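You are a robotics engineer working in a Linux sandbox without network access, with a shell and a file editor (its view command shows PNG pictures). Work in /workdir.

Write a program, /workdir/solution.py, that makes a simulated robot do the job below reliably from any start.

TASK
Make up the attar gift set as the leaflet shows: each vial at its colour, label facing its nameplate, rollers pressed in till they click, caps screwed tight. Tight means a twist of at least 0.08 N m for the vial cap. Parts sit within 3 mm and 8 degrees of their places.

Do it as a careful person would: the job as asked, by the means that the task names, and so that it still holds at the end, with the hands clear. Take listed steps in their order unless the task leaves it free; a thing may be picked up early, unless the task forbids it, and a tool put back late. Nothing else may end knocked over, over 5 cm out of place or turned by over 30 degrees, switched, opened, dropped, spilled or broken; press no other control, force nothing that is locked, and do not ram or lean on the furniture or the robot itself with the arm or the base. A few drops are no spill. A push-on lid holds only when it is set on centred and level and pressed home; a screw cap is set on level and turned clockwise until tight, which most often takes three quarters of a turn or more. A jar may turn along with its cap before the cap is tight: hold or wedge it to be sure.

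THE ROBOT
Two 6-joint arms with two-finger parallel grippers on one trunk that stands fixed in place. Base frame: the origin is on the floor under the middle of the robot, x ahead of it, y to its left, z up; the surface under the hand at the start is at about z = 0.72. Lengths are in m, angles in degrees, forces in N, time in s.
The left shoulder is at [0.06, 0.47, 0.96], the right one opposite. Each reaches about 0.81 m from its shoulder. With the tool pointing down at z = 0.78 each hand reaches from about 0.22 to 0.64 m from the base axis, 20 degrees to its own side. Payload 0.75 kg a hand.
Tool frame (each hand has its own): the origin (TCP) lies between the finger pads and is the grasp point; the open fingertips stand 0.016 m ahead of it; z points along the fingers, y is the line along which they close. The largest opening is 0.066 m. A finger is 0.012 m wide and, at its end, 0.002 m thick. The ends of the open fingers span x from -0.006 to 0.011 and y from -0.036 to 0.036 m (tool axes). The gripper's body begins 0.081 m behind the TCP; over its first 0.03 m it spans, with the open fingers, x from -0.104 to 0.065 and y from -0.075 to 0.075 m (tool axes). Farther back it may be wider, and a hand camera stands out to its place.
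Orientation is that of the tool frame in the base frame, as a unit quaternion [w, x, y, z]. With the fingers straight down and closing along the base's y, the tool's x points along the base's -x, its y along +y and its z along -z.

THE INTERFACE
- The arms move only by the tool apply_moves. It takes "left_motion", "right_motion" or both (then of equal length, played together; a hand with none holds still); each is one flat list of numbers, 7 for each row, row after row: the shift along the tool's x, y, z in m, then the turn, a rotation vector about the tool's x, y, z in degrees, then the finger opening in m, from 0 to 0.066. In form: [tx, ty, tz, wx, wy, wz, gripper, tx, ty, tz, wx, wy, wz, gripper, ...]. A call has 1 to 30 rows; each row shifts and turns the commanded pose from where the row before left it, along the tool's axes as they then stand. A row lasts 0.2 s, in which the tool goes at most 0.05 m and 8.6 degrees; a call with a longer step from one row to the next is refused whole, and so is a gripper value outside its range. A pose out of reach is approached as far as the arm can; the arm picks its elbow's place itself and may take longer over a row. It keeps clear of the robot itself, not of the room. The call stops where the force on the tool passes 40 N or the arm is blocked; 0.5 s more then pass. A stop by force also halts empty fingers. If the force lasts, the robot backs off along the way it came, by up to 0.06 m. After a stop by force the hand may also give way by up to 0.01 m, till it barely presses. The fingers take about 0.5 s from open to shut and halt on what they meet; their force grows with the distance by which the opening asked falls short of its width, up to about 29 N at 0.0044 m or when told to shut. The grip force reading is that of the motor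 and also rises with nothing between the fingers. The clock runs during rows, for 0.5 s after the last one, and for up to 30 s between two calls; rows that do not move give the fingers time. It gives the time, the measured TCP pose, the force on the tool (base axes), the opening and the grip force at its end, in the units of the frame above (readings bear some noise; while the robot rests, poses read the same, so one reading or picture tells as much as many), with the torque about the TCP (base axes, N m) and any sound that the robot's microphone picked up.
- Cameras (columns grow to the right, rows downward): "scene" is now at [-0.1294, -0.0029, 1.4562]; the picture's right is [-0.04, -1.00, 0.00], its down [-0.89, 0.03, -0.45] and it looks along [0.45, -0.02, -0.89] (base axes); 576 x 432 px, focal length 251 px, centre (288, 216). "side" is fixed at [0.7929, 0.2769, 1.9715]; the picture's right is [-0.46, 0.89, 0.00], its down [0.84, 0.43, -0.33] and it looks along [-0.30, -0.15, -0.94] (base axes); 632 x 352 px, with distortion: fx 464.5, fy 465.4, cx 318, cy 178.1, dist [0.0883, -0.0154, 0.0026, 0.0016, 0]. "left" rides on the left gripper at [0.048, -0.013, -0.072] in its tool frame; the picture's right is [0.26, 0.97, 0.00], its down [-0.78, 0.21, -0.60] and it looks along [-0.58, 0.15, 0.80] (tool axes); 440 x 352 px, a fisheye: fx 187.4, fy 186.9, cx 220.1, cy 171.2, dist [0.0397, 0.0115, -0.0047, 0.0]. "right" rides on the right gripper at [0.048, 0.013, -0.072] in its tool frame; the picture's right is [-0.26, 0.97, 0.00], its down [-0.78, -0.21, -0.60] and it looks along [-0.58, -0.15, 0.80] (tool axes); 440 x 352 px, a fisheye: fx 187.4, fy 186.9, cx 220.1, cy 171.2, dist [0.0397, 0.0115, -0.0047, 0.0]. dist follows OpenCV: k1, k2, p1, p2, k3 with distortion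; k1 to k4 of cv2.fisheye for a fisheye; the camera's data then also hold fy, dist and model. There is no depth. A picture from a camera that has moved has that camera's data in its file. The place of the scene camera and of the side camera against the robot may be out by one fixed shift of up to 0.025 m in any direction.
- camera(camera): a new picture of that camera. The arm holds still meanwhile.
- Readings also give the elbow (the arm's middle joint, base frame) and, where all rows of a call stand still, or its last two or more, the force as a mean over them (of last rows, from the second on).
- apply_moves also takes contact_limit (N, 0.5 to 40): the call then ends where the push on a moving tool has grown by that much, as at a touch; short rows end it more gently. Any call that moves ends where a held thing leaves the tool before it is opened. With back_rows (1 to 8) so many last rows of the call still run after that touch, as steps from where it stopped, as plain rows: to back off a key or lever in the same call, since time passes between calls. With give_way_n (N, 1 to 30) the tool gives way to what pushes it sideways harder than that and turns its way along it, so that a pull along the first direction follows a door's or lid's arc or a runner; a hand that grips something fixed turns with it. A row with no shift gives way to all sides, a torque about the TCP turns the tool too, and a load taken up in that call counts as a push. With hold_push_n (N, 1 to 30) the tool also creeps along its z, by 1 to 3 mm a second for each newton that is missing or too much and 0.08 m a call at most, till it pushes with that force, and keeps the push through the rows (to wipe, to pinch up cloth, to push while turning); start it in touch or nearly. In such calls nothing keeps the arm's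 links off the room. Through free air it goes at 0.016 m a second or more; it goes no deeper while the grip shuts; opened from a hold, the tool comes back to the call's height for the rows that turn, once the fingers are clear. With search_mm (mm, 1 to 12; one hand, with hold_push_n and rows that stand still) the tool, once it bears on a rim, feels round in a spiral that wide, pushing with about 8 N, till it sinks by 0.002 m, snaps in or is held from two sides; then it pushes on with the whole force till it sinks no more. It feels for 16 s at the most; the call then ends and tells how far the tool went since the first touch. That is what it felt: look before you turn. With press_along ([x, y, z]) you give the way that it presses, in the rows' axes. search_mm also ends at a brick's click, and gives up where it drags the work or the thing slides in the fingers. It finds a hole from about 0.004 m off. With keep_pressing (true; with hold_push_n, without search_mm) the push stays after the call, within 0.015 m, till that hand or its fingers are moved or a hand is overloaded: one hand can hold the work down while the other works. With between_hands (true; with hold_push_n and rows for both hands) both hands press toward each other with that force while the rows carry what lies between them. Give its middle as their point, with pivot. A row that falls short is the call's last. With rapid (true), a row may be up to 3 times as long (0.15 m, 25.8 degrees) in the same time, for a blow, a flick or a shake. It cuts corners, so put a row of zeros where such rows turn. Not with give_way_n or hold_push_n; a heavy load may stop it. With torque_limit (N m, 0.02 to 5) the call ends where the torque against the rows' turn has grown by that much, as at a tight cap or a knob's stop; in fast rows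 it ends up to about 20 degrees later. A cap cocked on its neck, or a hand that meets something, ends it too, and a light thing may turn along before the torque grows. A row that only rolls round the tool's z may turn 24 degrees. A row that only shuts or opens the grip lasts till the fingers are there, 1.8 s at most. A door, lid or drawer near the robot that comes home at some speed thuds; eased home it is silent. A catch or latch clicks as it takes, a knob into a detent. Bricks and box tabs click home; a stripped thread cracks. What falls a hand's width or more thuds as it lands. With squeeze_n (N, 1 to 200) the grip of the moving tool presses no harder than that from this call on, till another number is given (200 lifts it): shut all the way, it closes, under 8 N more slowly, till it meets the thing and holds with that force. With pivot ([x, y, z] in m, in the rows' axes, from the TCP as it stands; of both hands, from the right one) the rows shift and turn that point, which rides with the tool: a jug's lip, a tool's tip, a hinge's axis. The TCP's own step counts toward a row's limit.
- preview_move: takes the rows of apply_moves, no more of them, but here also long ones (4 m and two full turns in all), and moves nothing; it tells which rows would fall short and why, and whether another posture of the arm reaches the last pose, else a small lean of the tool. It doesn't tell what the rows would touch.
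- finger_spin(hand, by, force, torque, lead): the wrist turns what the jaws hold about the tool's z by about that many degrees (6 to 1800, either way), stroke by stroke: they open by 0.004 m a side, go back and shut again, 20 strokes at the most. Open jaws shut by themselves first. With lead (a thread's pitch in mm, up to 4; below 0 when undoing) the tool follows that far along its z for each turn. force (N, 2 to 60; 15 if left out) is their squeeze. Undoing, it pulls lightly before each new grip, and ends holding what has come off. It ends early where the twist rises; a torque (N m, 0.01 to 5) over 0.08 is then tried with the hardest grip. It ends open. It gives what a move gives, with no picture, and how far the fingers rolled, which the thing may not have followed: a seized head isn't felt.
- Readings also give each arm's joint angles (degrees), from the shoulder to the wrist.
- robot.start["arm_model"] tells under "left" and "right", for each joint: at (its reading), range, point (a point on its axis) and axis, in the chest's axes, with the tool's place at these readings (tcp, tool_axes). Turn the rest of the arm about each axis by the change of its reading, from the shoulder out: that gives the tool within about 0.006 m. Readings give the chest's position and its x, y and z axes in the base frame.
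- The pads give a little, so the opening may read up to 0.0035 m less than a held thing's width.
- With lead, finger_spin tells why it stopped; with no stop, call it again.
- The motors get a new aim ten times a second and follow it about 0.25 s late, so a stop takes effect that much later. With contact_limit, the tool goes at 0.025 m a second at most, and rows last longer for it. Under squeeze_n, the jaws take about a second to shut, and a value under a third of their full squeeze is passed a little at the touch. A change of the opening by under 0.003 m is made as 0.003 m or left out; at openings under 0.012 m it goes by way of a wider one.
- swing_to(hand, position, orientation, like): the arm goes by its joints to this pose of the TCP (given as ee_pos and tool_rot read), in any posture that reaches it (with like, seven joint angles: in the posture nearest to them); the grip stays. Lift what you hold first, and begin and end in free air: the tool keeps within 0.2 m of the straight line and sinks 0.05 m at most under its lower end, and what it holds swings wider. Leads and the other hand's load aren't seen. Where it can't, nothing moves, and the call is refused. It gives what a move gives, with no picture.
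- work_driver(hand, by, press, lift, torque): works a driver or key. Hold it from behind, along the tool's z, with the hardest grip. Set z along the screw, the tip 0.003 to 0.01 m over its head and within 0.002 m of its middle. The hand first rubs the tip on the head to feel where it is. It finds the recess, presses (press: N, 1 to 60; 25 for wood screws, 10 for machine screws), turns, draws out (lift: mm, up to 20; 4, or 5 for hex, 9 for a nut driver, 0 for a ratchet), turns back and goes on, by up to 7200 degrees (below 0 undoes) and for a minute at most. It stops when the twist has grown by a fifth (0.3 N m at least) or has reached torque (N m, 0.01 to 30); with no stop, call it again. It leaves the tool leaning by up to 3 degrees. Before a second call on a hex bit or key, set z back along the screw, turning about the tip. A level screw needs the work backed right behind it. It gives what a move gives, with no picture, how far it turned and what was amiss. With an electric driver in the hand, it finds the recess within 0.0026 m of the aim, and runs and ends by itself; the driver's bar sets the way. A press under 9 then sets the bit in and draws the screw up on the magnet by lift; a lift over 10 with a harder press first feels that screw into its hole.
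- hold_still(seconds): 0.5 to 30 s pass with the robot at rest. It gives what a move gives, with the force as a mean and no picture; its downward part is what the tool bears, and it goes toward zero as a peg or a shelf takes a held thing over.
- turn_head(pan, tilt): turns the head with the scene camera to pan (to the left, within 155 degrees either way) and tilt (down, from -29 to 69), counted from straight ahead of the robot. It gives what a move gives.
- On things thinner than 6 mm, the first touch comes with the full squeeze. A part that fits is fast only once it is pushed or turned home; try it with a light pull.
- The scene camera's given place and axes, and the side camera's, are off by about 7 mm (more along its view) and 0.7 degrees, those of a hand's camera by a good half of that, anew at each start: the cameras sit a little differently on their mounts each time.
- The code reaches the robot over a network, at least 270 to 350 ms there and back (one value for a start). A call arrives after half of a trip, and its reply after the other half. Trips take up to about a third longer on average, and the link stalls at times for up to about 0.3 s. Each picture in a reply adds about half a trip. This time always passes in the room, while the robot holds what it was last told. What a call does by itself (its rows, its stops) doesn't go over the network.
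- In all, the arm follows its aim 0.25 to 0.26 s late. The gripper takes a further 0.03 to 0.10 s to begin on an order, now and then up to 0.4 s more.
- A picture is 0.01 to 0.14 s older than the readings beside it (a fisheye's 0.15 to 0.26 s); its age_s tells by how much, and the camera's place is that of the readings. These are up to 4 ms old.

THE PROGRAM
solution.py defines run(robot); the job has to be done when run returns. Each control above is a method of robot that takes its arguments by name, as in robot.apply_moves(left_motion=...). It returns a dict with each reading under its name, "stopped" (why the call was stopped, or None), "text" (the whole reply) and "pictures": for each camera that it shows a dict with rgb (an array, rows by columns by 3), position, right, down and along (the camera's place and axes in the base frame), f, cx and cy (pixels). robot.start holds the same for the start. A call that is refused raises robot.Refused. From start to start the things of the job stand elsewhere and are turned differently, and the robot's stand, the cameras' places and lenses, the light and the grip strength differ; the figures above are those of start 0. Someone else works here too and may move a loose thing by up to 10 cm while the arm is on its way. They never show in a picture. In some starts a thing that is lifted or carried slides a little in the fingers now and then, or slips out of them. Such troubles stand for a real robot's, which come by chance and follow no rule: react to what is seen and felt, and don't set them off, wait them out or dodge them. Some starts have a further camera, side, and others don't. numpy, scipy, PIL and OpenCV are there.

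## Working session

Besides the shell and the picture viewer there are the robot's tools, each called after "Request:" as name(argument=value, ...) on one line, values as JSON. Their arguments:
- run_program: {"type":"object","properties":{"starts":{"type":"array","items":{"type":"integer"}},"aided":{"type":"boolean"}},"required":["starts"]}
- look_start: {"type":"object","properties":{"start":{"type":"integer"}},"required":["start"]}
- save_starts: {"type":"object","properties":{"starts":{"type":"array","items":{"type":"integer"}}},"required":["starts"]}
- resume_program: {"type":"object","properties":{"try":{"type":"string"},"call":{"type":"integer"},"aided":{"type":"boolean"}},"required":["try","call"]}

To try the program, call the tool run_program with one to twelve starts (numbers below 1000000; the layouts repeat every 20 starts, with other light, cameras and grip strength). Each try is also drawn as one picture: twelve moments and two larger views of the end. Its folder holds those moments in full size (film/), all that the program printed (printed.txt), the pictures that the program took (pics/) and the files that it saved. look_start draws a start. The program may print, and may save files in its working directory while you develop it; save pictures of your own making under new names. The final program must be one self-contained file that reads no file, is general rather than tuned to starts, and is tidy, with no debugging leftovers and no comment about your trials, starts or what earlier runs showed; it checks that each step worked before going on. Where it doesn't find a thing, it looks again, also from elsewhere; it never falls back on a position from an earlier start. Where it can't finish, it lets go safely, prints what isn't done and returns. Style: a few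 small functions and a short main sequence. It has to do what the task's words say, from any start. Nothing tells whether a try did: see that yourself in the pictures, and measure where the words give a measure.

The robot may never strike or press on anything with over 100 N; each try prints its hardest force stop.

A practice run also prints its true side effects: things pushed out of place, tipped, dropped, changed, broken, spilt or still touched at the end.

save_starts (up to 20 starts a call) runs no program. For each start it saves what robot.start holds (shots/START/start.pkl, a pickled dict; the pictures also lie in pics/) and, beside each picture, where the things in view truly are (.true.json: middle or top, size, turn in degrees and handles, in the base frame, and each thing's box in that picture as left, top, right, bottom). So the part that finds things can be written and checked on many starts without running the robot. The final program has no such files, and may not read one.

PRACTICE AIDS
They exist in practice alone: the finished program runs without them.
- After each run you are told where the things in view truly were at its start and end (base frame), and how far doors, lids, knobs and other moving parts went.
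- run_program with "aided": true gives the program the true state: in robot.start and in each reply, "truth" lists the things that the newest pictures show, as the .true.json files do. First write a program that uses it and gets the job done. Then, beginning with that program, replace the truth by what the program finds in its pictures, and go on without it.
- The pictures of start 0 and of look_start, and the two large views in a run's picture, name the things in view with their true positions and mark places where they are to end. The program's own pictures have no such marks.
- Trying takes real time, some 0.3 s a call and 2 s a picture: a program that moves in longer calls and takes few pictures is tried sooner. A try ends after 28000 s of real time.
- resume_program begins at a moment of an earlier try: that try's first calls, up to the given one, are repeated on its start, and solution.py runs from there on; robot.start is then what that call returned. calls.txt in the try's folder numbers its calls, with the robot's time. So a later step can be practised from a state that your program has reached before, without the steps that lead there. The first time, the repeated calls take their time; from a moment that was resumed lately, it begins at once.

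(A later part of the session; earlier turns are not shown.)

```bash
cd /workdir && cat src/d_stand.py src/d_things.py src/e_moves.py
```

```text
# ---------------------------------------------------------------- the stand, and calibration on it
STAND_TOP = TABLE + 0.024
POCKET_X = {"rose": -56, "jasmine": 0, "khus": 56}
WOOD = np.array([0.6, 0.24, 0.11])
PLATE = {"rose": np.array([1.3, 0.03, 0.03]), "jasmine": np.array([1.7, 1.3, 0.1]), "khus": np.array([0.2, 0.7, 0.25])}
ANY = np.zeros(3)
STAND = ([(box((-88, 88), (-35.8, 35.8), (0,)), ANY, False)]
         + [(box((x - 12.7, x + 12.7), (-12.7, 12.7), (0,)), ANY, False) for x in POCKET_X.values()]
         + [(box((x - 16.15, x + 16.15), (-32, -17.8), (0.6,)), WOOD - PLATE[name], False)
            for name, x in POCKET_X.items()])


def top_view(picture, image, centre, half, height, cell):
    """An image laid out on a level, with x down the rows and y along the columns."""
    span = np.arange(-half, half, cell)
    x, y = np.meshgrid(centre[0] + span, centre[1] + span, indexing="ij")
    return picture.sample(image, np.dstack([x, y, np.full_like(x, height)]))


def stand_likeness(light):
    """How much pixels look like the stand at all, and like its red, yellow and green plate."""
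    red, green, blue = np.moveaxis(light + 0.02, -1, 0)
    rose = (red > 0.6) & (green < 0.13 * red)
    jasmine = (green > 0.8) & (red > green) & (blue < 0.3 * green)
    khus = green > 1.2 * red
    wood = (red > 1.6 * green) & (red > 2.2 * blue) & (red < 1.4)
    return np.dstack([wood | rose | jasmine | khus, rose, jasmine, khus]).astype(np.float32)


def match_stand(picture, centre, half, yaws):
    """The stand's rough pose, from a template laid over the picture's top view."""
    cell = 0.003
    likeness = stand_likeness(picture.light)
    likeness[..., 0] = (2 * likeness[..., 0] - 1) * picture.free
    view = top_view(picture, likeness, centre, half + 0.105, STAND_TOP, cell)
    grid, best = np.mgrid[-35:36, -35:36].transpose(1, 2, 0) * cell / MM, (-np.inf, None)
    for yaw in yaws:
        x, y = np.moveaxis(grid @ rot_z(yaw)[:2, :2], -1, 0)
        body = 1.5 * ((abs(x) < 88) & (abs(y) < 37)) - 0.5 * ((abs(x) < 104) & (abs(y) < 56))
        plates = [2.0 * ((abs(x - at) < 20) & (abs(y + 25) < 12)) for at in POCKET_X.values()]
        template = np.dstack([body] + plates).astype(np.float32)
        _, score, _, (column, row) = cv2.minMaxLoc(cv2.matchTemplate(view, template, cv2.TM_CCORR))
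        if score > best[0]:
            position = np.r_[centre[:2] + np.array([row, column]) * cell - half, STAND_TOP]
            best = score, pose(position, rot_z(yaw))
    return best[1]


def search_stand(picture, centre, half, yaws):
    """The best outline fit of the stand near a place, where the camera's pose is only roughly known."""
    rough = match_stand(picture, centre, half, yaws)
    fits = [fit_outline([picture], STAND, rough @ from_vector([0, 0, z, 0, 0, 0]), (10, 10, 15, 4, 4, 5),
                        (6, 5, 4, 3, 2, 2)) for z in (-0.012, 0, 0.012)]
    return max(fits, key=lambda fit: fit.count)


@dataclass
class View:
    arm: Arm
    readings: np.ndarray
    picture: Picture
    stand: np.ndarray = None
    weight: np.ndarray = None
    error: float = np.inf

    def take(self, fit):
        """Keeps a good fit as the stand's pose against the camera."""
        good = fit.score > 0.6 and fit.count > 80
        self.stand = inverse(self.picture.pose) @ fit.pose if good else None
        floor = np.diag(np.repeat([0.35 * MM, 0.12 * DEG], 3) ** 2)
        self.weight = np.linalg.cholesky(np.linalg.inv(9 * np.linalg.pinv(fit.information) + floor)).T
        return good

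    def camera(self):
        arm = self.arm
        return forward(arm.hand, self.readings + arm.offset) @ arm.mount @ from_vector(arm.mount_error)

    def misfit(self, stand):
        return self.weight @ to_vector(inverse(self.camera() @ self.stand) @ stand)


def adjust(arms, views, stand):
    """Sets the joint offsets and camera mounts so that all views agree; returns the stand's pose."""
    spread = np.r_[[2 * DEG] * 6, [4 * MM] * 3, [0.5 * DEG] * 3, 3 * MM, 3 * MM, 1 * DEG]
    spread = np.r_[np.tile(spread, len(arms)), 0.1, 0.1, 0.5]

    def unpack(x):
        middle, seen = stand @ level_pose(*(x * spread)[-3:]), {}
        for arm, values in zip(arms, (x * spread)[:-3].reshape(-1, 15)):
            arm.offset, arm.mount_error, seen[arm] = values[:6], values[6:12], middle @ level_pose(*values[12:])
        return middle, seen

    def misfits(x):
        seen = unpack(x)[1]
        gaps = np.array([view.misfit(seen[view.arm]) for view in views if view.stand is not None])
        return np.r_[(gaps / (1 + (gaps ** 2).sum(1, keepdims=True) / 9) ** 0.25).ravel(), x]

    start = np.r_[np.concatenate([np.r_[arm.offset, arm.mount_error, 0, 0, 0] for arm in arms]), 0, 0, 0] / spread
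    middle, seen = unpack(least_squares(misfits, start, max_nfev=25).x)
    for view in views:
        view.picture.pose = view.camera()
        view.error = np.inf if view.stand is None else np.linalg.norm(view.misfit(seen[view.arm]))
    return middle
# ---------------------------------------------------------------- the loose parts
@dataclass(eq=False)
class Kind:
    """A part's model, with the origin at its bottom and z toward its top.

    rests are the ways it can lie on a level; twins are the poses in which its outline is the same.
    A mark, which is seen from the side that mark_side points to, tells the twins apart.
    """
    name: str
    pieces: list
    radius: float
    length: float
    rests: dict
    twins: list
    mark_side: np.ndarray = None

    @property
    def hull(self):
        return np.vstack([corners[::3] for corners, _, _ in self.pieces] + [lathe((self.radius / MM, 0))[::6]])


def lying(radius, middle, tilt=0.0):
    return pose((0, 0, radius), rot_y((90 - tilt) * DEG)) @ pose((0, 0, -middle))


def vial_kind(name, colour):
    core = np.vstack([box((-9.5, 9.5), (-8.7, 8.7), (6.5, 43.5)), box((-8.7, 8.7), (-9.5, 9.5), (6.5, 43.5))])
    step = 1 - np.array(colour)
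    pieces = [(core, step - 0.6 * step.mean(), True), (lathe((7.3, 50), (7.3, 60)), DARKER, True)]
    rests = {"upright": pose(), "lying": lying(0.012, 0.025), "label up": lying(0.012, 0.014)}
    return Kind(name, pieces, 0.012, 0.060, rests, [level_pose(0, 0, k * np.pi / 2) for k in range(4)], np.array([0, -1, 0]))


DARKER = -np.ones(3)
VIAL_FOOT, NECK_TOP = -0.016, 0.044
VIALS = [vial_kind("rose", (1, 0.1, 0.11)), vial_kind("jasmine", (1, 0.8, 0.1)), vial_kind("khus", (0.2, 1, 0.4))]
BALL = lathe((4.7, 16.3), (4.26, 18.3), (3, 19.9), (1.2, 20.85))
ROLLER = Kind("roller", [(lathe((4.1, 0), (4.9, 8)), DARKER, True), (lathe((7.1, 8), (7.1, 17)), DARKER, True),
                         (BALL, ANY, True)], 0.007, 0.021,
              {"lying": lying(0.007, 0.010), "on its stem": lying(0.00725, 0.010, 19),
               "on its ball": lying(0.0097, 0.010, -41), "upright": pose(), "upside down": lying(0.011, 0.010, -90)}, [pose()])
CAP = Kind("cap", [(lathe((11.2, 0), (11.2, 27), (10.05, 30)), np.array([-0.3, 0, 1]), True)], 0.0112, 0.030,
           {"lying": lying(0.0112, 0.015), "upright": pose()}, [pose(), pose((0, 0, 0.030), rot_y(np.pi))], -UP)


STAND_POINTS = lattice((-88, 88), (-36, 36), (-24, -24), 12)
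STAND_KIND = Kind("stand", [(STAND_POINTS, ANY, True)], 0, 0, {}, [])
ROLLER_TOP = [(lathe((7.2, 17)), DARKER, False), (BALL, -DARKER, False)]
CAP_TOP = [(lathe((10.05, 30)), ANY, False)]
NECK = [(lathe((7.3, 0)), DARKER, False), (lathe((5.2, 0)), -DARKER, False)]


@dataclass(eq=False)
class Part:
    kind: Kind
    pose: np.ndarray
    score: float = 1.0
    level: float = TABLE

    @property
    def middle(self):
        return apply(self.pose, (0, 0, self.kind.length / 2))


def best_first(parts):
    return sorted(parts, key=lambda part: -part.score)


def fit_resting(pictures, kind, rest, start, yaw_sigma=20):
    """Fits a part that rests on a level; start is a level pose under it."""
    pieces = [(apply(rest, corners), step, solid) for corners, step, solid in kind.pieces]
    fit = fit_outline(pictures, pieces, start, (4, 4, 0.6, 0.1, 0.1, yaw_sigma), (7, 5, 3, 2, 2))
    return Part(kind, fit.pose @ rest, fit.score, start[2, 3])


def fit_anyhow(pictures, kind, spot, level):
    """Fits of a part in all the ways it may rest on a level near a spot."""
    fits = []
    for rest in kind.rests.values():
        span = (90 if kind in VIALS else 1) if abs(rest[2, 2]) > 0.99 else (180 if kind is CAP else 360)
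        fits += [(fit_resting(pictures, kind, rest, level_pose(*spot[:2], yaw * DEG, level)), rest) for yaw in range(0, span, 30)]
    parts = [part for part, _ in fits]
    for part, rest in sorted(fits, key=lambda fit: -fit[0].score)[:2]:
        base = part.pose @ inverse(rest)
        parts += [fit_resting(pictures, kind, rest, level_pose(*base[:2, 3], heading(base[:, 0]) + turn, level)) for turn in (0, np.pi)]
    return parts


def fit_propped(pictures, kind, spot):
    """Fits of a vial that leans on something near a spot; they yield to fits at rest that mean much the same."""
    def fit(start):
        found = fit_outline(pictures, pieces, start, (5, 5, 6, 15, 15, 20), (8, 6, 4, 3, 2, 2))
        doubt = 0.04 if 0.14 < abs(found.pose[2, 2]) < 0.99 else 0.2
        return Part(kind, found.pose @ pose(-0.025 * UP), found.score - doubt, STAND_TOP if found.pose[2, 3] > STAND_TOP else TABLE)

    pieces = [(corners - 0.025 * UP, step, solid) for corners, step, solid in kind.pieces]
    parts = [fit(pose((*spot[:2], STAND_TOP + height * MM), rot_z(yaw * DEG) @ rot_y(tilt * DEG)))
             for tilt, height in ((20, 23), (55, 10), (120, 0)) for yaw in range(0, 360, 30)]
    return parts + [fit(part.pose @ pose(0.025 * UP)) for part in best_first(parts)[:3]]


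def fit_sunk(pictures, kind, pocket):
    """The fit of a vial that stands in a pocket."""
    pieces = [(np.maximum(corners, [-1, -1, -VIAL_FOOT]), step, solid) for corners, step, solid in kind.pieces]
    fit = fit_outline(pictures, pieces, shifted(pocket, VIAL_FOOT * UP), (1.5, 1.5, 0.6, 0.5, 0.5, 2), (5, 3, 2, 2))
    return Part(kind, fit.pose, fit.score + 0.05, STAND_TOP)


def alike(a, b):
    """Whether two fits of a part mean the same pose, but for its twins."""
    axes = slice(0, 3) if a.kind in VIALS else slice(2, 3)
    return any(((a.pose @ twin)[:3, axes] * b.pose[:3, axes]).sum(0).min() > 0.88 for twin in a.kind.twins)


def mark_seen(picture, kind, T):
    """From 1, where a picture shows the label's print or the cap's mouth where the pose T has it, to -1; 0 out of view."""
    if kind is ROLLER:
        return 0.0
    patch = apply(T, lathe((2, 0), (4.5, 0)) if kind is CAP else lattice((-7, 7), (-12, -12), (21, 42), 0.5))
    sight = picture.eye - patch.mean(0)
    facing = unit(sight) @ T[:3, :3] @ kind.mark_side
    if facing < 0.34 or np.linalg.norm(sight) > 0.23 or picture.sample(picture.free, patch).min() < 0.99:
        return 0.0
    light = picture.sample(picture.light, patch)
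    if kind is CAP:
        return np.clip((0.25 - np.median(light[:, 0])) / 0.15, -1, 1)
    face = np.log(np.maximum(light.mean(1), 0) + 0.02).reshape(29, -1)
    lines = cv2.GaussianBlur(face, (0, 0), 1, sigmaY=2.5) - cv2.GaussianBlur(face, (0, 0), 4, sigmaY=2.5)
    return np.clip(2 * np.log(np.median(abs(lines)) / (0.053 * facing) + 0.01), -1, 1)
# ---------------------------------------------------------------- keeping clear of things
# Slices of one finger: z, the x range and the y range, in mm.
FINGER = np.vstack([lattice((x0, x1), (y0, y1), (z, z), 7) for z, x0, x1, y0, y1 in (
    (16, -3, 8, 0, 2), (12, -4, 9, 0, 3), (6, -5, 10, 0, 5.5), (0, -7, 12, 1, 8), (-8, -11, 14, 1, 12),
    (-18, -15, 16, 2, 16), (-30, -20, 19, 4, 22), (-42, -25, 24, 5, 25), (-54, -27, 38, 5, 27), (-68, -27, 42, 5, 28))])
PALM = np.vstack([lattice((-30, 40), (-75, 75), (-81, -111), 30), lattice((-104, 65), (-35, 35), (-81, -141), 35),
                  lattice((-35, 35), (-35, 35), (-170, -230), 35), lattice((40, 65), (-30, 30), (-68, -68), 30)])


def finger_points(opening):
    finger = FINGER + [0, opening / 2, 0]
    return np.vstack([finger, finger * [1, -1, 1]])


def block(T, x, y, z, rounding=0):
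    """An obstacle: a box whose ranges are given in mm in the frame T."""
    ranges = np.array([x, y, z]) * MM
    return inverse(T @ pose(ranges.mean(1))), (ranges[:, 1] - ranges[:, 0]) / 2 - rounding * MM, rounding * MM


def clearance(points, blocks):
    """The least distance from the points to the obstacles; below zero within one."""
    least = np.inf
    for into, half, rounding in blocks:
        beyond = abs(apply(into, points)) - half
        distance = np.linalg.norm(np.maximum(beyond, 0), axis=-1) + np.minimum(beyond.max(-1), 0) - rounding
        least = np.minimum(least, distance.min(-1))
    return least


def slab(height):
    return block(pose((0, 0, TABLE)), (-999, 1999), (-1999, 1999), (-999, height))


def leaflet_block(x, yaw=0.0, y=(-999, 999)):
    return block(level_pose(x, 0, yaw, TABLE) @ pose(rotation=rot_y(25 * DEG)), (0, 300), y, (-99, 310))


ROBOT = [block(pose((0, 0, TABLE)), (-999, 190), (-999, 999), (-99, 115)), block(pose(), (-130, 135), (-120, 120), (0, 1600))]
UNEXPLORED = (slab(95), *ROBOT, leaflet_block(0.62))


def body_points(hand, q):
    elbow, wrist, _, tool = chain(hand, q)
    return np.vstack([apply(tool, PALM), np.linspace(wrist, elbow, 8) - 0.035 * UP])


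def arm_points(arm, q):
    carried = finger_points(max(arm.opening, arm.gap))
    if arm.part:
        carried = np.vstack([carried, apply(arm.held, arm.part.kind.hull)])
    return np.vstack([body_points(arm.hand, q), apply(forward(arm.hand, q), carried)])


def travel(arm, target, blocks=UNEXPLORED):
    """Goes by the joints to a pose in free air, rising on the way as far as needed."""
    start, goal = arm.joints, arm.solve(target)

    def room(a, b):
        count = int(abs(b - a).max() / (5 * DEG)) + 3
        return clearance(np.vstack([arm_points(arm, q) for q in np.linspace(a, b, count)]), blocks)

    needed = min(room(start, start), room(goal, goal), 0.016) - 0.003
    for rise in np.array([0, 2.5, 5, 8, 12, 17, 23, 32]) * DEG:
        path = [start, start - [0, rise, 0, 0, 0, 0], goal - [0, rise, 0, 0, 0, 0], goal]
        if room(path[1], path[2]) > needed:
            break
    if not arm.follow(path[1:] if rise else [goal]):
        raise Trouble("the arm was stopped on its way")


def viewpoint(arm, target, distance, rotation, aside=0.18):
    """The tool pose with that orientation whose camera sees the target clear of the fingers."""
    eye = np.array([0.048, -0.013 if arm.hand == "left" else 0.013, -0.072])
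    return pose(target - rotation @ (eye + distance * unit(np.array([-aside, 0, 1]))), rotation)


def viewpoints(arm, target, distances):
    """All reachable poses for looking at a target from above, with their joint angles."""
    outward, found = heading(target - SHOULDER[arm.hand]), []
    for distance, aside, turn, lean, roll in itertools.product(
            distances, (0.15, 0.4), range(-160, 181, 20), range(0, 61, 15), range(6)):
        rotation = leaning(target, outward + turn * DEG, lean * DEG)[:3, :3] @ rot_z(roll * np.pi / 3)
        if (rotation @ unit(np.array([-aside, 0, 1])))[2] < -0.6 and (lean or 0 <= turn < 60):
            T = viewpoint(arm, target, distance, rotation, aside)
            found.append((T, reachable(arm.hand, T)))
    return [(T, q) for T, q in found if q is not None]


def look_at(arm, target, distances, blocks, dislike):
    """A picture of a target from the clear viewpoint whose line of sight is disliked least."""
    def cost(option):
        T, q = option
        return dislike(unit(apply(T, arm.mount[:3, 3]) - target)) + 0.15 * np.linalg.norm((q - now) * [1, 1, 1, 1, 1, 0.4])

    now = arm.joints
    for T, q in sorted(viewpoints(arm, target, distances), key=cost):
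        if clearance(arm_points(arm, q), blocks) > 0.015:
            travel(arm, T, blocks)
            return arm.look()
    raise Trouble("there is no place to look from")


def park(arm):
    place = leaning(SHOULDER[arm.hand] + [0.34, 0, 0.02], 0, 0)
    if np.linalg.norm(arm.tool[:3, 3] - place[:3, 3]) > 0.03:
        travel(arm, place)


# ---------------------------------------------------------------- calibration
def find_stand(arm):
    """Looks for the stand from above, from several places if need be."""
    for x, y, turn in ((0.46, 0, 0), (0.40, 0.08, 20), (0.50, 0, -15), (0.36, -0.05, 0)):
        middle = np.array([x, y, STAND_TOP])
        rotation = leaning(middle, heading(middle - SHOULDER[arm.hand]) + turn * DEG, 25 * DEG)[:3, :3]
        travel(arm, viewpoint(arm, middle, 0.27, rotation))
        fit = search_stand(arm.look(), middle, 0.18, np.arange(0, 360, 4) * DEG)
        if fit.score > 0.6 and fit.count > 80:
            return level_pose(*fit.pose[:2, 3], heading(fit.pose[:, 0]), STAND_TOP)
    raise Trouble("the stand was not found")


def varied(options, count):
    """So many viewpoints whose postures differ most, in an order that is short to travel."""
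    features = np.array([np.r_[2 * q[:5], np.cos(q[5]), np.sin(q[5])] for _, q in options])
    chosen = [int(np.argmin(np.linalg.norm(features - features.mean(0), axis=1)))]
    while len(chosen) < count:
        chosen.append(int(np.argmax(np.linalg.norm(features[:, None] - features[chosen], axis=2).min(1))))
    return [options[i][0] for i in sorted(chosen, key=lambda i: options[i][1][5])]


def calibrate(arms):
    """Learns where each hand truly is from many looks at the stand; returns the stand's pose."""
    for _ in range(3):
        views = []
        for arm in arms[::-1]:
            park(arm)
        for count, arm in enumerate(arms, 1):
            stand = find_stand(arm)
            options = [(T, q) for T, q in viewpoints(arm, stand[:3, 3], (0.19, 0.22))
                       if clearance(arm_points(arm, q), UNEXPLORED) > 0.025]
            for T in varied(options, 9):
                travel(arm, T)
                views.append(View(arm, arm.readings, arm.look()))
                views[-1].take(search_stand(views[-1].picture, stand[:3, 3], 0.045,
                                            heading(stand[:, 0]) + np.arange(-10, 11, 2) * DEG))
                if any(view.stand is not None for view in views):
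                    stand = adjust(arms[:count], views, stand)
            park(arm)
        for view in views:
            view.take(fit_outline([view.picture], STAND, stand, (3, 3, 3, 2, 2, 2), (4, 3, 2, 2)))
        stand = adjust(arms, views, stand)
        if all(sum(view.error < 4 for view in views if view.arm is arm) >= 7 for arm in arms):
            return stand, views
    raise Trouble("the hand cameras could not be calibrated")
```

```bash
cd /workdir && cat src/f_bench.py src/g_plan.py
```

```text
# ---------------------------------------------------------------- what is where on the table
CELL = 0.002
MAP = np.moveaxis(np.mgrid[0.19:0.72:CELL, -0.46:0.52:CELL, TABLE + 0.01:1:1][..., 0], 0, -1)
RING = lathe((8, 0), (8, 10))[::6]
EMPTY, SEATED, ROLLER_SET, CLICKED, CAP_SET, TIGHT = range(6)


def level_maps(pictures, level):
    """The colours low and high above a level, as most pictures agree on them; black where none shows them."""
    layers = []
    for height, picture in itertools.product((0.01, 0.033), pictures):
        points = MAP + (level + height - MAP[0, 0, 2]) * UP
        sight, at = points - picture.eye, picture.pixels(points)
        distance = np.linalg.norm(sight, axis=2)
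        shown = (lookup(picture.free, at) > 0.99) & (distance < 0.45) & (sight[..., 2] < -0.53 * distance)
        layers.append(np.ma.array(lookup(picture.light, at), mask=np.dstack([~shown] * 3)))
    return [np.ma.median(np.ma.array(stack), 0).filled(0).astype(np.float32)
            for stack in (layers[:len(pictures)], layers[len(pictures):])]


def broad(mask, size):
    """The areas of a mask that are at least so many cells across, small holes aside."""
    closed = cv2.morphologyEx(mask.astype(np.uint8), cv2.MORPH_CLOSE, np.ones((3, 3)))
    return cv2.morphologyEx(closed, cv2.MORPH_OPEN, np.ones((size, size)))


def find_leaflet(colours):
    """The leaflet as an obstacle, from the line of its white foot."""
    white = broad(colours[..., 0] > 1.45, 7) * (MAP[..., 0] > 0.58)
    _, label, stats, _ = cv2.connectedComponentsWithStats(white)
    if len(stats) < 2 or stats[1:, cv2.CC_STAT_WIDTH].max() < 60:
        return leaflet_block(0.66)
    white = label == 1 + stats[1:, cv2.CC_STAT_WIDTH].argmax()
    columns = np.flatnonzero(white.any(0))
    x, y = MAP[white.argmax(0)[columns], columns, :2].T
    slope, foot = theilslopes(x, y, method="joint")[:2]
    return leaflet_block(foot - 0.005, -np.arctan(slope), (y[-1] / MM - 460, y[0] / MM + 460))


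def find_front(colours):
    """The x of the table's front edge."""
    rows = np.median(colours[:70, (MAP[0, :, 1] > -0.05) & (MAP[0, :, 1] < 0.35)], 1)
    return MAP[1 + np.argmax(np.diff(cv2.blur(rows[:, 2] / (rows[:, 0] + 0.1), (1, 3))[:, 0])), 0, 0]


def find_clutter(odd):
    """Broad flat things, such as the rack, as obstacles."""
    blocks = []
    for contour in cv2.findContours(broad(odd, 15), cv2.RETR_EXTERNAL, cv2.CHAIN_APPROX_SIMPLE)[0]:
        centre, size, angle = cv2.minAreaRect(contour[:, 0, ::-1].astype(np.float32))
        half = np.array(size) * CELL / MM / 2 - 1.5
        if half.max() > 35:
            T = level_pose(*(MAP[0, 0, :2] + np.array(centre) * CELL), angle * DEG, TABLE)
            blocks.append(block(T, (-half[0], half[0]), (-half[1], half[1]), (0, 13)))
    return blocks


def likeness(colours, kind):
    """How much each cell of a map looks like the middle of such a part, from 0 to 1."""
    red, green, blue = np.moveaxis(colours + 0.005, -1, 0)
    if kind is ROLLER:
        around = cv2.morphologyEx(np.where(blue < 0.006, 1, blue), cv2.MORPH_OPEN, np.ones((13, 13)))
        return cv2.GaussianBlur(np.clip(blue - np.maximum(around, 0.75), 0, 0.6) / 0.6, (0, 0), 1.5)
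    like = {"cap": (blue < 0.17 * red) & (blue < 0.3 * green) & (green > 0.25 * red) & (red > 0.35), "khus": green > 1.2 * red,
            "rose": (green < 0.42 * red) & (blue > 0.65 * green) & (red > 0.2),
            "jasmine": (blue < 0.45 * green) & (green > 0.45 * red) & (red > 0.3)}[kind.name].astype(np.float32)
    return 1.3 * (cv2.GaussianBlur(like, (0, 0), 3) - cv2.blur(like, (31, 31)))


def likely_spots(maps, kind, where):
    """The places where a low and a high map suggest such a part, each with its likeness, the likeliest first."""
    like = (likeness(maps[0], kind) + likeness(maps[kind in VIALS], kind)) / 2 * where
    peaks = (like > 0.3) & (like >= cv2.dilate(like, np.ones((9, 9))))
    return sorted(zip(like[peaks], MAP[peaks]), key=lambda pair: -pair[0])


def best_pictures(pictures, spot, count):
    """The nearest pictures that show a spot from above."""
    shown = [p for p in pictures if p.sample(p.free, spot + RING).min() > 0.99 and unit(spot - p.eye)[2] < -0.5]
    return sorted(shown, key=lambda p: np.linalg.norm(p.eye - spot))[:count]


def apart(a, b):
    return np.linalg.norm((a - b)[:2])


def credible(found):
    """The parts that a map's likeness and a fit bear out together; no roller or cap where something else fits better."""
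    found = [(like, part) for like, part in found if like + part.score > 0.9]
    return [replace(part, score=like + part.score) for like, part in found
            if part.kind in VIALS or not any(
                apart(part.middle, other.middle) < 0.016 and other.kind is not ROLLER
                and other.score > part.score + (-1 if part.kind is ROLLER else 0.12) for _, other in found)]


def part_block(part):
    r, length = part.kind.radius / MM + 1, part.kind.length / MM
    return block(part.pose, (-r, r), (-r, r), (-1, length + 1), 0 if part.kind in VIALS else 4)


class Bench:
    """The arms, and where the stand, the loose parts and the obstacles were last seen."""

    def __init__(self, robot):
        self.arms = [Arm(robot, "left"), Arm(robot, "right")]
        self.stand, self.parts, self.room, self.front = None, [], list(UNEXPLORED), 0.2
        self.stage, self.tries = dict.fromkeys(VIALS, EMPTY), dict.fromkeys(VIALS, 0)
        self.mistaken, self.snags = [], []

    def use(self, arm):
        """Gets the other arm out of the way."""
        for other in self.arms:
            if other is not arm:
                park(other)
        return arm

    def nearest(self, point):
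        return min(self.arms, key=lambda arm: np.linalg.norm(point - SHOULDER[arm.hand]))

    def loose(self, kind):
        parts = [part for part in self.parts if part.kind is kind]
        if not parts:
            raise Trouble(f"no loose {kind.name} is in sight")
        return max(parts, key=lambda part: part.score)

    def pocket(self, vial, height=0.0):
        return self.stand @ pose((POCKET_X[vial.name] * MM, 0, height))

    def blocks(self, *without):
        """The obstacles on the table, without the given parts or vials in the stand."""
        blocks = self.room + self.snags + [part_block(part) for part in self.parts if part not in without]
        for vial, stage in self.stage.items():
            if stage != EMPTY and vial not in without:
                blocks += [block(self.pocket(vial), (-13, 13), (-13, 13), (0, 32)),
                           block(self.pocket(vial), (-12, 12), (-12, 12), (20, (45, 59, 72)[stage // 2]), 6)]
        return blocks + ([] if self in without else [block(self.stand, (-88, 88), (-36, 36), (-24, 0))])

    def hiding(self):
        """The seated vials as bodies that hide what is behind them."""
        return [apply(self.pocket(vial), box((-13, 13), (-13, 13), (0, (45, 58, 70)[stage // 2])))
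                for vial, stage in self.stage.items() if stage != EMPTY]

    def off_stand(self, points):
        """How far points lie outside the stand's outline."""
        return clearance(points[..., None, :], [block(self.stand, (-88, 88), (-36, 36), (-999, 999))])

    def on_stand(self, part):
        """Whether a loose part lies on the stand or leans on it."""
        return self.off_stand(apply(part.pose, part.kind.hull)).min() < -0.002

    def maps(self, pictures, level, kind=None):
        """Maps of a level, without the stand below it or the plate that looks like the kind that is sought."""
        x = POCKET_X.get(kind and kind.name, 0)
        body = box((-89, 89), (-37, 37), (-8, 0)) if level == TABLE else box((x - 18, x + 18), (-34, -16), (0,))
        bodies = self.hiding() + [apply(self.stand, body)] * (level == TABLE or kind is not ROLLER)
        return level_maps([picture.without(bodies) for picture in pictures], level)

    def fits(self, pictures, kind, spot):
        """Fits of a part in all the ways it may be near a spot: on the table, on the stand, against it or in it."""
        pictures, off = [picture.without(self.hiding()) for picture in pictures], self.off_stand(spot)
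        parts = [part for level, possible in ((TABLE, off > -0.003), (STAND_TOP, off < 0.012)) if possible
                 for part in fit_anyhow(pictures, kind, spot, level)]
        if kind in VIALS and (off < 0.035 or best_first(parts)[0].score < 0.45):
            parts += fit_propped(pictures, kind, spot)
            parts += [fit_sunk(pictures, kind, self.pocket(vial)) for vial in VIALS if apart(self.pocket(vial)[:3, 3], spot) < 0.02]
        return best_first(parts)

    def needed(self, kind):
        """How many parts of a kind have to be loose still."""
        if kind in VIALS:
            return int(self.stage[kind] == EMPTY)
        return sum(stage < (ROLLER_SET if kind is ROLLER else CAP_SET) for stage in self.stage.values())

    def note(self, found):
        """Takes note of parts, with doubt where there was a mistake before; of each vial only the likeliest."""
        for part in credible(found):
            part.score -= 0.4 * sum(kind is part.kind and apart(spot, part.middle) < 0.012 for kind, spot in self.mistaken)
            self.parts.append(part)
        self.parts = [part for part in self.parts if part.kind not in VIALS or part is self.loose(part.kind)]

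    def survey(self):
        """Looks the whole table over with both hand cameras, from other places after each mistake."""
        pictures, shift = [], rot_z(2.4 * len(self.mistaken)) @ [0.025 * bool(self.mistaken), 0, 0]
        for arm in self.arms:
            self.use(arm)
            for x, y in ((0.32, 0.36), (0.55, 0.36), (0.55, 0.2), (0.55, 0.04), (0.32, 0.04), (0.32, 0.2)):
                target = np.array([x, y if arm.hand == "left" else -0.85 * y, TABLE]) + shift
                pictures.append(look_at(arm, target, (0.25,), UNEXPLORED, lambda sight: -3 * sight[2]))
        self.read_table(pictures)
        missing = [kind for kind in VIALS + [ROLLER, CAP] if self.needed(kind) > sum(
            part.kind is kind and part.score > 1.25 and self.off_stand(part.middle) > 0.03 for part in self.parts)]
        if missing:
            self.search_stand_top(missing)

    def read_table(self, pictures):
        def beside(blocks, margin):
            return clearance(MAP[..., None, :], blocks) > margin

        maps = self.maps(pictures, TABLE)
        self.front, self.room, self.parts = find_front(maps[0]), ROBOT + [find_leaflet(maps[0])], []
        table = (MAP[..., 0] > self.front) & beside(self.blocks(), 0.003) & beside(self.room[-1:], 0.018)
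        self.room += find_clutter(table & ((maps[0].min(2) < 0.6 * maps[0].max(2)) | (maps[0].min(2) > 1.5)))
        where, found = table & beside(self.room, 0.001) & (MAP[..., 1] > -0.41), []
        for kind in filter(self.needed, VIALS + [ROLLER, CAP]):
            for like, spot in likely_spots(maps, kind, where)[:6]:
                near = best_pictures(pictures, spot, 3)
                found += [(like, best_first(fit_anyhow(near, kind, spot, TABLE))[0])] if near else []
        self.note(found)

    def search_stand_top(self, kinds):
        """Looks from all sides for parts that have fallen onto the stand or against it."""
        middle, pictures, found = self.stand[:3, 3], [], []
        arm, blocks = self.use(self.nearest(middle)), self.blocks() + [slab(0), block(self.stand, (-95, 95), (-45, 45), (0, 62))]
        for x, y in ((0, 0), (0, -1), (1, 0), (0, 1), (-1, 0)):
            wanted = unit(self.stand[:3, :3] @ (x, y, 1.5))
            pictures.append(look_at(arm, middle, (0.17, 0.2), blocks, lambda sight: -5 * sight @ wanted))
        for kind in kinds:
            where = self.off_stand(MAP) < (0.035 if kind in VIALS else 0.004)
            for like, spot in likely_spots(self.maps(pictures, STAND_TOP, kind), kind, where)[:3]:
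                near = best_pictures(pictures, spot + (STAND_TOP - TABLE) * UP, 4) or pictures
                found.append((like, self.fits(near, kind, spot)[0]))
        self.note(found)

    def refit(self, pictures, part):
        """Fits of a part where it was seen and where the pictures suggest it close by, the best first."""
        near = np.linalg.norm((MAP - part.middle)[..., :2], axis=2) < 0.022
        likely = likely_spots(self.maps(pictures, part.level, part.kind), part.kind, near)
        spots = [spot for _, spot in likely[:1] if apart(spot, part.middle) > 0.003] + [part.middle]
        return best_first(fit for spot in spots for fit in self.fits(pictures, part.kind, spot))

    def inspect(self, part):
        """Looks at a part from close by; returns whether its pose is sure, marked side and all."""
        arm, pictures, wanted, clear = self.use(self.nearest(part.middle)), [], UP, False
        arm.opening = OPEN
        for count in range(1, 7):
            def dislike(sight):
                again = max([sight @ unit(p.eye - part.middle) for p in pictures], default=0)
                hidden = clearance(part.middle + np.outer((0.02, 0.035, 0.05, 0.07), sight), self.blocks(*self.parts)) < 0.008
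                return 8 * max(again - 0.85, 0) - 2 * min(sight @ wanted, 0.65 + 0.3 * wanted[2]) + 2 * hidden

            pictures.append(look_at(arm, part.middle, (0.135, 0.165, 0.2), self.blocks() + [slab(0)], dislike))
            if count < 2:
                continue
            best, *others = self.refit(pictures[-3:], part)
            if best.score < 0.4 and count > 2:
                break
            clear = best.score > max([0.45] + [other.score + 0.08 for other in others if not alike(best, other)])
            marks = [sum(mark_seen(p, part.kind, best.pose @ twin) for p in pictures) for twin in part.kind.twins]
            order = np.argsort(marks)[::-1]
            part.pose, part.level, wanted = best.pose @ part.kind.twins[order[0]], best.level, UP
            known = len(order) == 1 or marks[order[0]] - marks[order[1]] > 0.8
            if not known:
                sides = [(best.pose @ part.kind.twins[k])[:3, :3] @ part.kind.mark_side for k in order[:2]]
                wanted = min(sides, key=lambda side: max(side @ unit(p.eye - part.middle) for p in pictures) - side[2])
            elif part.kind is ROLLER and max(abs(unit(p.eye - part.middle) @ best.pose[:3, 1]) for p in pictures) < 0.5 and count < 4:
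                wanted = best.pose[:3, 1] * np.sign(best.pose[:3, 1] @ (SHOULDER[arm.hand] - part.middle))
            elif clear:
                break
        if best.score < 0.45:
            self.mistaken.append((part.kind, part.middle))
            raise Trouble(f"the {part.kind.name} is not where it was seen")
        self.parts = [other for other in self.parts if other is part or apart(other.middle, part.middle) > 0.014]
        return known and clear
# ---------------------------------------------------------------- choosing grasps and places
HOVER = 0.045 * UP


@dataclass(eq=False)
class Grasp:
    """The tool's pose in a thing's frame, the thing's width between the pads and the opening to come with."""
    pose: np.ndarray
    width: float
    opening: float
    dislike: float


def grasps(point, width, depth, pitches, best_pitch=0, arounds=(0,), rolls=(0, 180), dislike=0.0):
    """Grasps that have a point so deep behind the fingertips; all in mm and degrees."""
    return [Grasp(pose(np.array(point) * MM, rot_z(around * DEG) @ rot_y(np.pi - pitch * DEG) @ rot_z(roll * DEG))
                  @ pose((-2.5 * MM, 0, (depth - 16) * MM)), width * MM, (width + room) * MM,
                  dislike + min(((pitch - best_pitch) / 30) ** 2, 3) + (16 - room) / 2)
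            for around in arounds for pitch in pitches for roll in rolls for room in (16, 9)]


GRASPS = {vial: grasps((0, 0, 38), 24, 8, (0, 10, 20, 30, 42, 55, 70, 90, 110, 130), arounds=(0, 90, 180, 270))
          for vial in VIALS}
GRASPS[ROLLER] = (grasps((0, 0, 12.5), 14, 3.8, (45, 55, 65, 75, 90, 105, 120), 65)
                  + grasps((0, 0, 10.5), 21, 3.8, (90,), 90, rolls=(90, 270), dislike=5))
GRASPS[CAP] = (grasps((0, 0, 20), 22.4, 7, (0, 30, 45, 60, 75, 90, 105, 120), 45)
               + grasps((0, 0, 15), 30, 8.5, (90,), 90, rolls=(90, 270), dislike=6))
LEANS = (-24, -16, -8, 0, 8, 16, 24)
STAND_GRASPS = ([grasp for x in (-28, 28) for grasp in grasps((x, 0, -4), 30.5, 7, LEANS, arounds=(90,))]
                + [grasp for x in (-56, 0, 56) for y in (-24.3, 24.3)
                   for grasp in grasps((x, y, -4), 23.3, 7, LEANS, dislike=3 + abs(x) / 10)])


def beyond(excess, scale):
    return (np.maximum(excess, 0) / scale) ** 2


def pointing(T):
    """The level direction in which a tool points; for one that points straight down, toward its camera."""
    return unit((T[:3, 2] + 0.1 * T[:3, 0]) * [1, 1, 0])


def strain(arm, T, opening, blocks, back=0.0, slant=0.1):
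    """How awkward it is to come down to a tool pose, maybe from so far back; infinite where it cannot be done."""
    q = reachable(arm.hand, T) if abs(T[2, 1]) < slant and T[2, 2] < -0.2 else None
    above = None if q is None else reachable(arm.hand, shifted(T, HOVER - back * pointing(T)))
    if above is None:
        return np.inf
    fingers = clearance(apply(T, finger_points(opening)), blocks)
    body = min(clearance(body_points(arm.hand, joints), blocks + [slab(0)]) for joints in (q, above)[:1 + bool(back)])
    if fingers < 0.002 or body < 0.008:
        return np.inf
    return (beyond(60 - q[2] / DEG, 15) + beyond(28 - q[4] / DEG, 10) + (q[3] / DEG / 130) ** 2
            + beyond(abs(q[5]) / DEG - 140, 15) + beyond(0.009 - fingers, 0.004) + beyond(0.025 - body, 0.012))


def stances(kind, T):
    """The poses that are all the same to a round part."""
    return [T] if kind in VIALS else [T @ level_pose(0, 0, turn * DEG) for turn in range(0, 360, 15)]


def holds(bench, kind, T, blocks, back=0.0):
    """The cost and the thing's pose for each arm and grasp that can hold a part at T."""
    poses, slant = stances(kind, T), 0.3 if kind in VIALS else 0.1
    found = {(arm, grasp): min(((strain(arm, stance @ grasp.pose, grasp.opening, blocks, back, slant), stance)
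                                for stance in poses), key=lambda pair: pair[0])
             for arm in bench.arms for grasp in GRASPS[kind]}
    return {way: (cost + way[1].dislike / 2, T) for way, (cost, T) in found.items() if cost < np.inf}


def free_spots(bench, blocks):
    spots = np.mgrid[0.27:0.46:0.06, -0.3:0.36:0.06, TABLE + 0.01:1:1].reshape(3, -1).T
    return spots[(spots[:, 0] > bench.front + 0.045) & (clearance(spots[:, None], blocks) > 0.04)]


def resting_poses(kind, spot, fallen):
    """The poses in which a part may be put down at a spot."""
    rests = [kind.rests["lying"] @ twin for twin in (kind.twins if kind in VIALS and fallen else [pose()] * (kind not in VIALS))]
    rests += [kind.rests["upright"]] * (kind is not ROLLER)
    return [level_pose(*spot[:2], yaw * DEG, TABLE) @ rest for rest in rests for yaw in range(0, 360, 30)]


@dataclass
class Carry:
    cost: float
    arm: Arm = None
    grasp: Grasp = None
    start: np.ndarray = None
    end: np.ndarray = None
    final: bool = False


def cheapest(ways, T, blocks, limit):
    """Of the given holds, the one that costs least if it has to hold the part at T as well."""
    best = limit, None
    for (arm, grasp), (cost, _) in sorted(ways.items(), key=lambda item: item[1][0]):
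        if cost < best[0]:
            cost += grasp.dislike / 2 + strain(arm, T @ grasp.pose, grasp.opening, blocks)
            best = (cost, (arm, grasp)) if cost < best[0] else best
    return best


def plan_carry(bench, part, goal, goal_blocks, known):
    """The next carry of a part, if it can be grasped: to its goal, or else to a place for a new grasp."""
    blocks, best, fallen = bench.blocks(part), Carry(45), part.kind in VIALS and part.pose[2, 2] < 0.5
    places = {way: hold for way, hold in holds(bench, part.kind, goal, goal_blocks, 0.055 * (part.kind not in VIALS)).items()
              if part.kind in VIALS or way[1].pose[2, 0] > -0.01}
    for skew in np.array([0, 18, -18, 32, -32]) * DEG:
        picks = holds(bench, part.kind, turned(part.pose, part.middle, skew * UP), blocks)
        if picks:
            break
    for way in picks:
        if known and not skew and way in places and picks[way][0] + places[way][0] < best.cost:
            best = Carry(picks[way][0] + places[way][0], *way, picks[way][1], places[way][1], True)
    raising = {(arm, grasp): (10, None) for arm in bench.arms for grasp in GRASPS[part.kind]
               if fallen and abs(grasp.pose[2, 2] + 0.65) < 0.1}
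    for spot in free_spots(bench, blocks):
        detour = 3 + 2 * np.linalg.norm(spot - goal[:3, 3]) + 2 * np.linalg.norm(spot - part.middle)
        for T in resting_poses(part.kind, spot, fallen):
            first, way = cheapest(picks, T, blocks, best.cost - detour)
            second, onward = cheapest({**raising, **places}, T, blocks, best.cost - detour - first)
            if way and onward:
                best = Carry(detour + first + second, *way, picks[way][1], T)
    return best if best.arm else None


def openness(bench, part, shift, blocks):
    """How well a part would lie for a grasp after a shift: clear of things, near a shoulder and off the table's edge."""
    middle = part.middle + shift
    far = apart(middle, SHOULDER[bench.nearest(middle).hand]) - 0.46
    room = clearance(apply(part.pose, part.kind.hull) + shift, blocks)
    return min(room, 0.025) - 0.5 * max(far, 0) - 3 * max(bench.front + 0.07 - middle[0], 0)


def sweeps(bench, part, shift, blocks):
    """The ways to shift a part with the shut fingertips: cost, arm, first and last pose.

    They go low, or else drag over the rack; from that height they would slide along a roller.
    """
    way, length, found = unit(shift), np.linalg.norm(shift), []
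    rear = part.middle + way * ((apply(part.pose, part.kind.hull) - part.middle) @ way).min()
    levels = [(0.005, 0)] + [(0.016, 0.007)] * bool(part.kind is not ROLLER or abs(way @ part.pose[:3, 2]) < 0.75)
    for (height, dip), arm, turn, lean, flip, gap, aside in itertools.product(
            levels, bench.arms, range(0, 360, 30), (0, 20, 40, 60), (0, 1), (0.013, 0.022, 0.032), (0, -0.004, 0.004)):
        tips = rear - gap * way + aside * np.cross(UP, way)
        tips[2] = part.level + height + 0.0055 * np.sin(lean * DEG)
        first = leaning(tips, heading(way) + turn * DEG, lean * DEG, flip) @ pose((-0.0025, 0, -0.016))
        last = shifted(first, way * (length + 0.5 * gap))
        cost = strain(arm, first, 0, blocks + [part_block(part)]) + 100 * gap + 600 * (abs(aside) + dip)
        if cost < 30:
            found.append((cost + strain(arm, last, 0, blocks), arm, shifted(first, -dip * UP), shifted(last, -dip * UP)))
    return [sweep for sweep in found if sweep[0] < 30]


def plan_sweep(bench, part):
    """The shift that best frees a part which cannot be grasped where it is, and the sweep for it."""
    bench.snags.clear()
    blocks, hull = bench.blocks(part), apply(part.pose, part.kind.hull)
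    shifts = [bench.stand[:3, :3] @ rot_z(turn * DEG) @ [length, 0, 0] for turn in range(0, 360, 18) for length in (0.025, 0.05, 0.08)]
    for shift in sorted(shifts, key=lambda shift: 0.04 * np.linalg.norm(shift) - openness(bench, part, shift, blocks)):
        room = [clearance(hull + share * shift, bench.blocks(*bench.parts)) for share in np.linspace(0, 1, 6)]
        found = sweeps(bench, part, shift, blocks) if min(room) > min(room[0], 0) - 0.002 else []
        if found:
            return shift, *min(found, key=lambda sweep: sweep[0])[1:]
    raise Trouble(f"the {part.kind.name} cannot be reached")


def stand_dislike(bench, T, blocks):
    """How badly a pose of the stand suits both arms' work at its pockets."""
    pockets = apply(T, [(x * MM, 0, 0) for x in POCKET_X.values()])
    left, right = (np.linalg.norm((pockets - SHOULDER[hand])[:, :2], axis=1) for hand in ("left", "right"))
    reach = beyond(np.minimum(left, right).max() - 0.545, 0.012) + beyond(right - 0.57, 0.04).sum() + beyond(left - 0.6, 0.06).sum()
    points = apply(T, STAND_POINTS)
    return reach + beyond(0.03 - clearance(points, blocks), 0.01) + beyond(bench.front + 0.025 - points[:, 0].min(), 0.008)


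def stand_grasps(bench):
    """The grasps of the stand, each with what the fingers have to clear: by its walls, or by a vial once it has one."""
    by_vial = [(replace(grasp, pose=inverse(bench.stand) @ bench.pocket(vial, VIAL_FOOT) @ grasp.pose), bench.blocks(vial))
               for vial in VIALS if bench.stage[vial] for grasp in GRASPS[vial]]
    return by_vial or [(grasp, bench.blocks(bench)) for grasp in STAND_GRASPS]


def slides_freely(now, goal, blocks):
    shift, turn = goal[:3, 3] - now[:3, 3], wrap(heading(goal[:, 0]) - heading(now[:, 0]))
    room = [clearance(apply(shifted(now, share * shift) @ level_pose(0, 0, share * turn), STAND_POINTS), blocks)
            for share in np.linspace(0, 1, 8)]
    return min(room) > min(room[0], 0.006) - 0.001


def plan_stand(bench):
    """A move that brings the stand where the arms can work on it, or None if it is best left where it is."""
    blocks, now = bench.blocks(bench, *VIALS), bench.stand
    picks = {(arm, grasp): grasp.dislike + strain(arm, now @ grasp.pose, grasp.opening, around)
             for arm in bench.arms for grasp, around in stand_grasps(bench)}
    picks = sorted([(cost, way) for way, cost in picks.items() if cost < np.inf], key=lambda pick: pick[0])
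    goals = [level_pose(x, y, heading(now[:, 0]) + turn * DEG, STAND_TOP) for x in np.arange(0.28, 0.47, 0.015)
             for y in np.arange(-0.15, 0.16, 0.015) for turn in range(-90, 91, 15)]
    goals = [(stand_dislike(bench, T, blocks) + np.linalg.norm(to_vector(inverse(now) @ T) * [8, 8, 0, 0, 0, 1]), T)
             for T in goals if clearance(apply(T, STAND_POINTS), blocks) > 0.008]
    if any(bench.stage.values()):
        goals = [(dislike + 20 * (not slides_freely(now, T, blocks)), T) for dislike, T in goals
                 if dislike < 30 and slides_freely(now, T, bench.room)]
    best = Carry(stand_dislike(bench, now, blocks) - 2)
    for dislike, T in sorted(goals, key=lambda goal: goal[0])[:400]:
        for cost, (arm, grasp) in picks:
            if dislike + cost < best.cost:
                total = dislike + cost + strain(arm, T @ grasp.pose, grasp.opening, blocks)
                best = Carry(total, arm, grasp, now, T, True) if total < best.cost else best
    return best if best.arm else None
```

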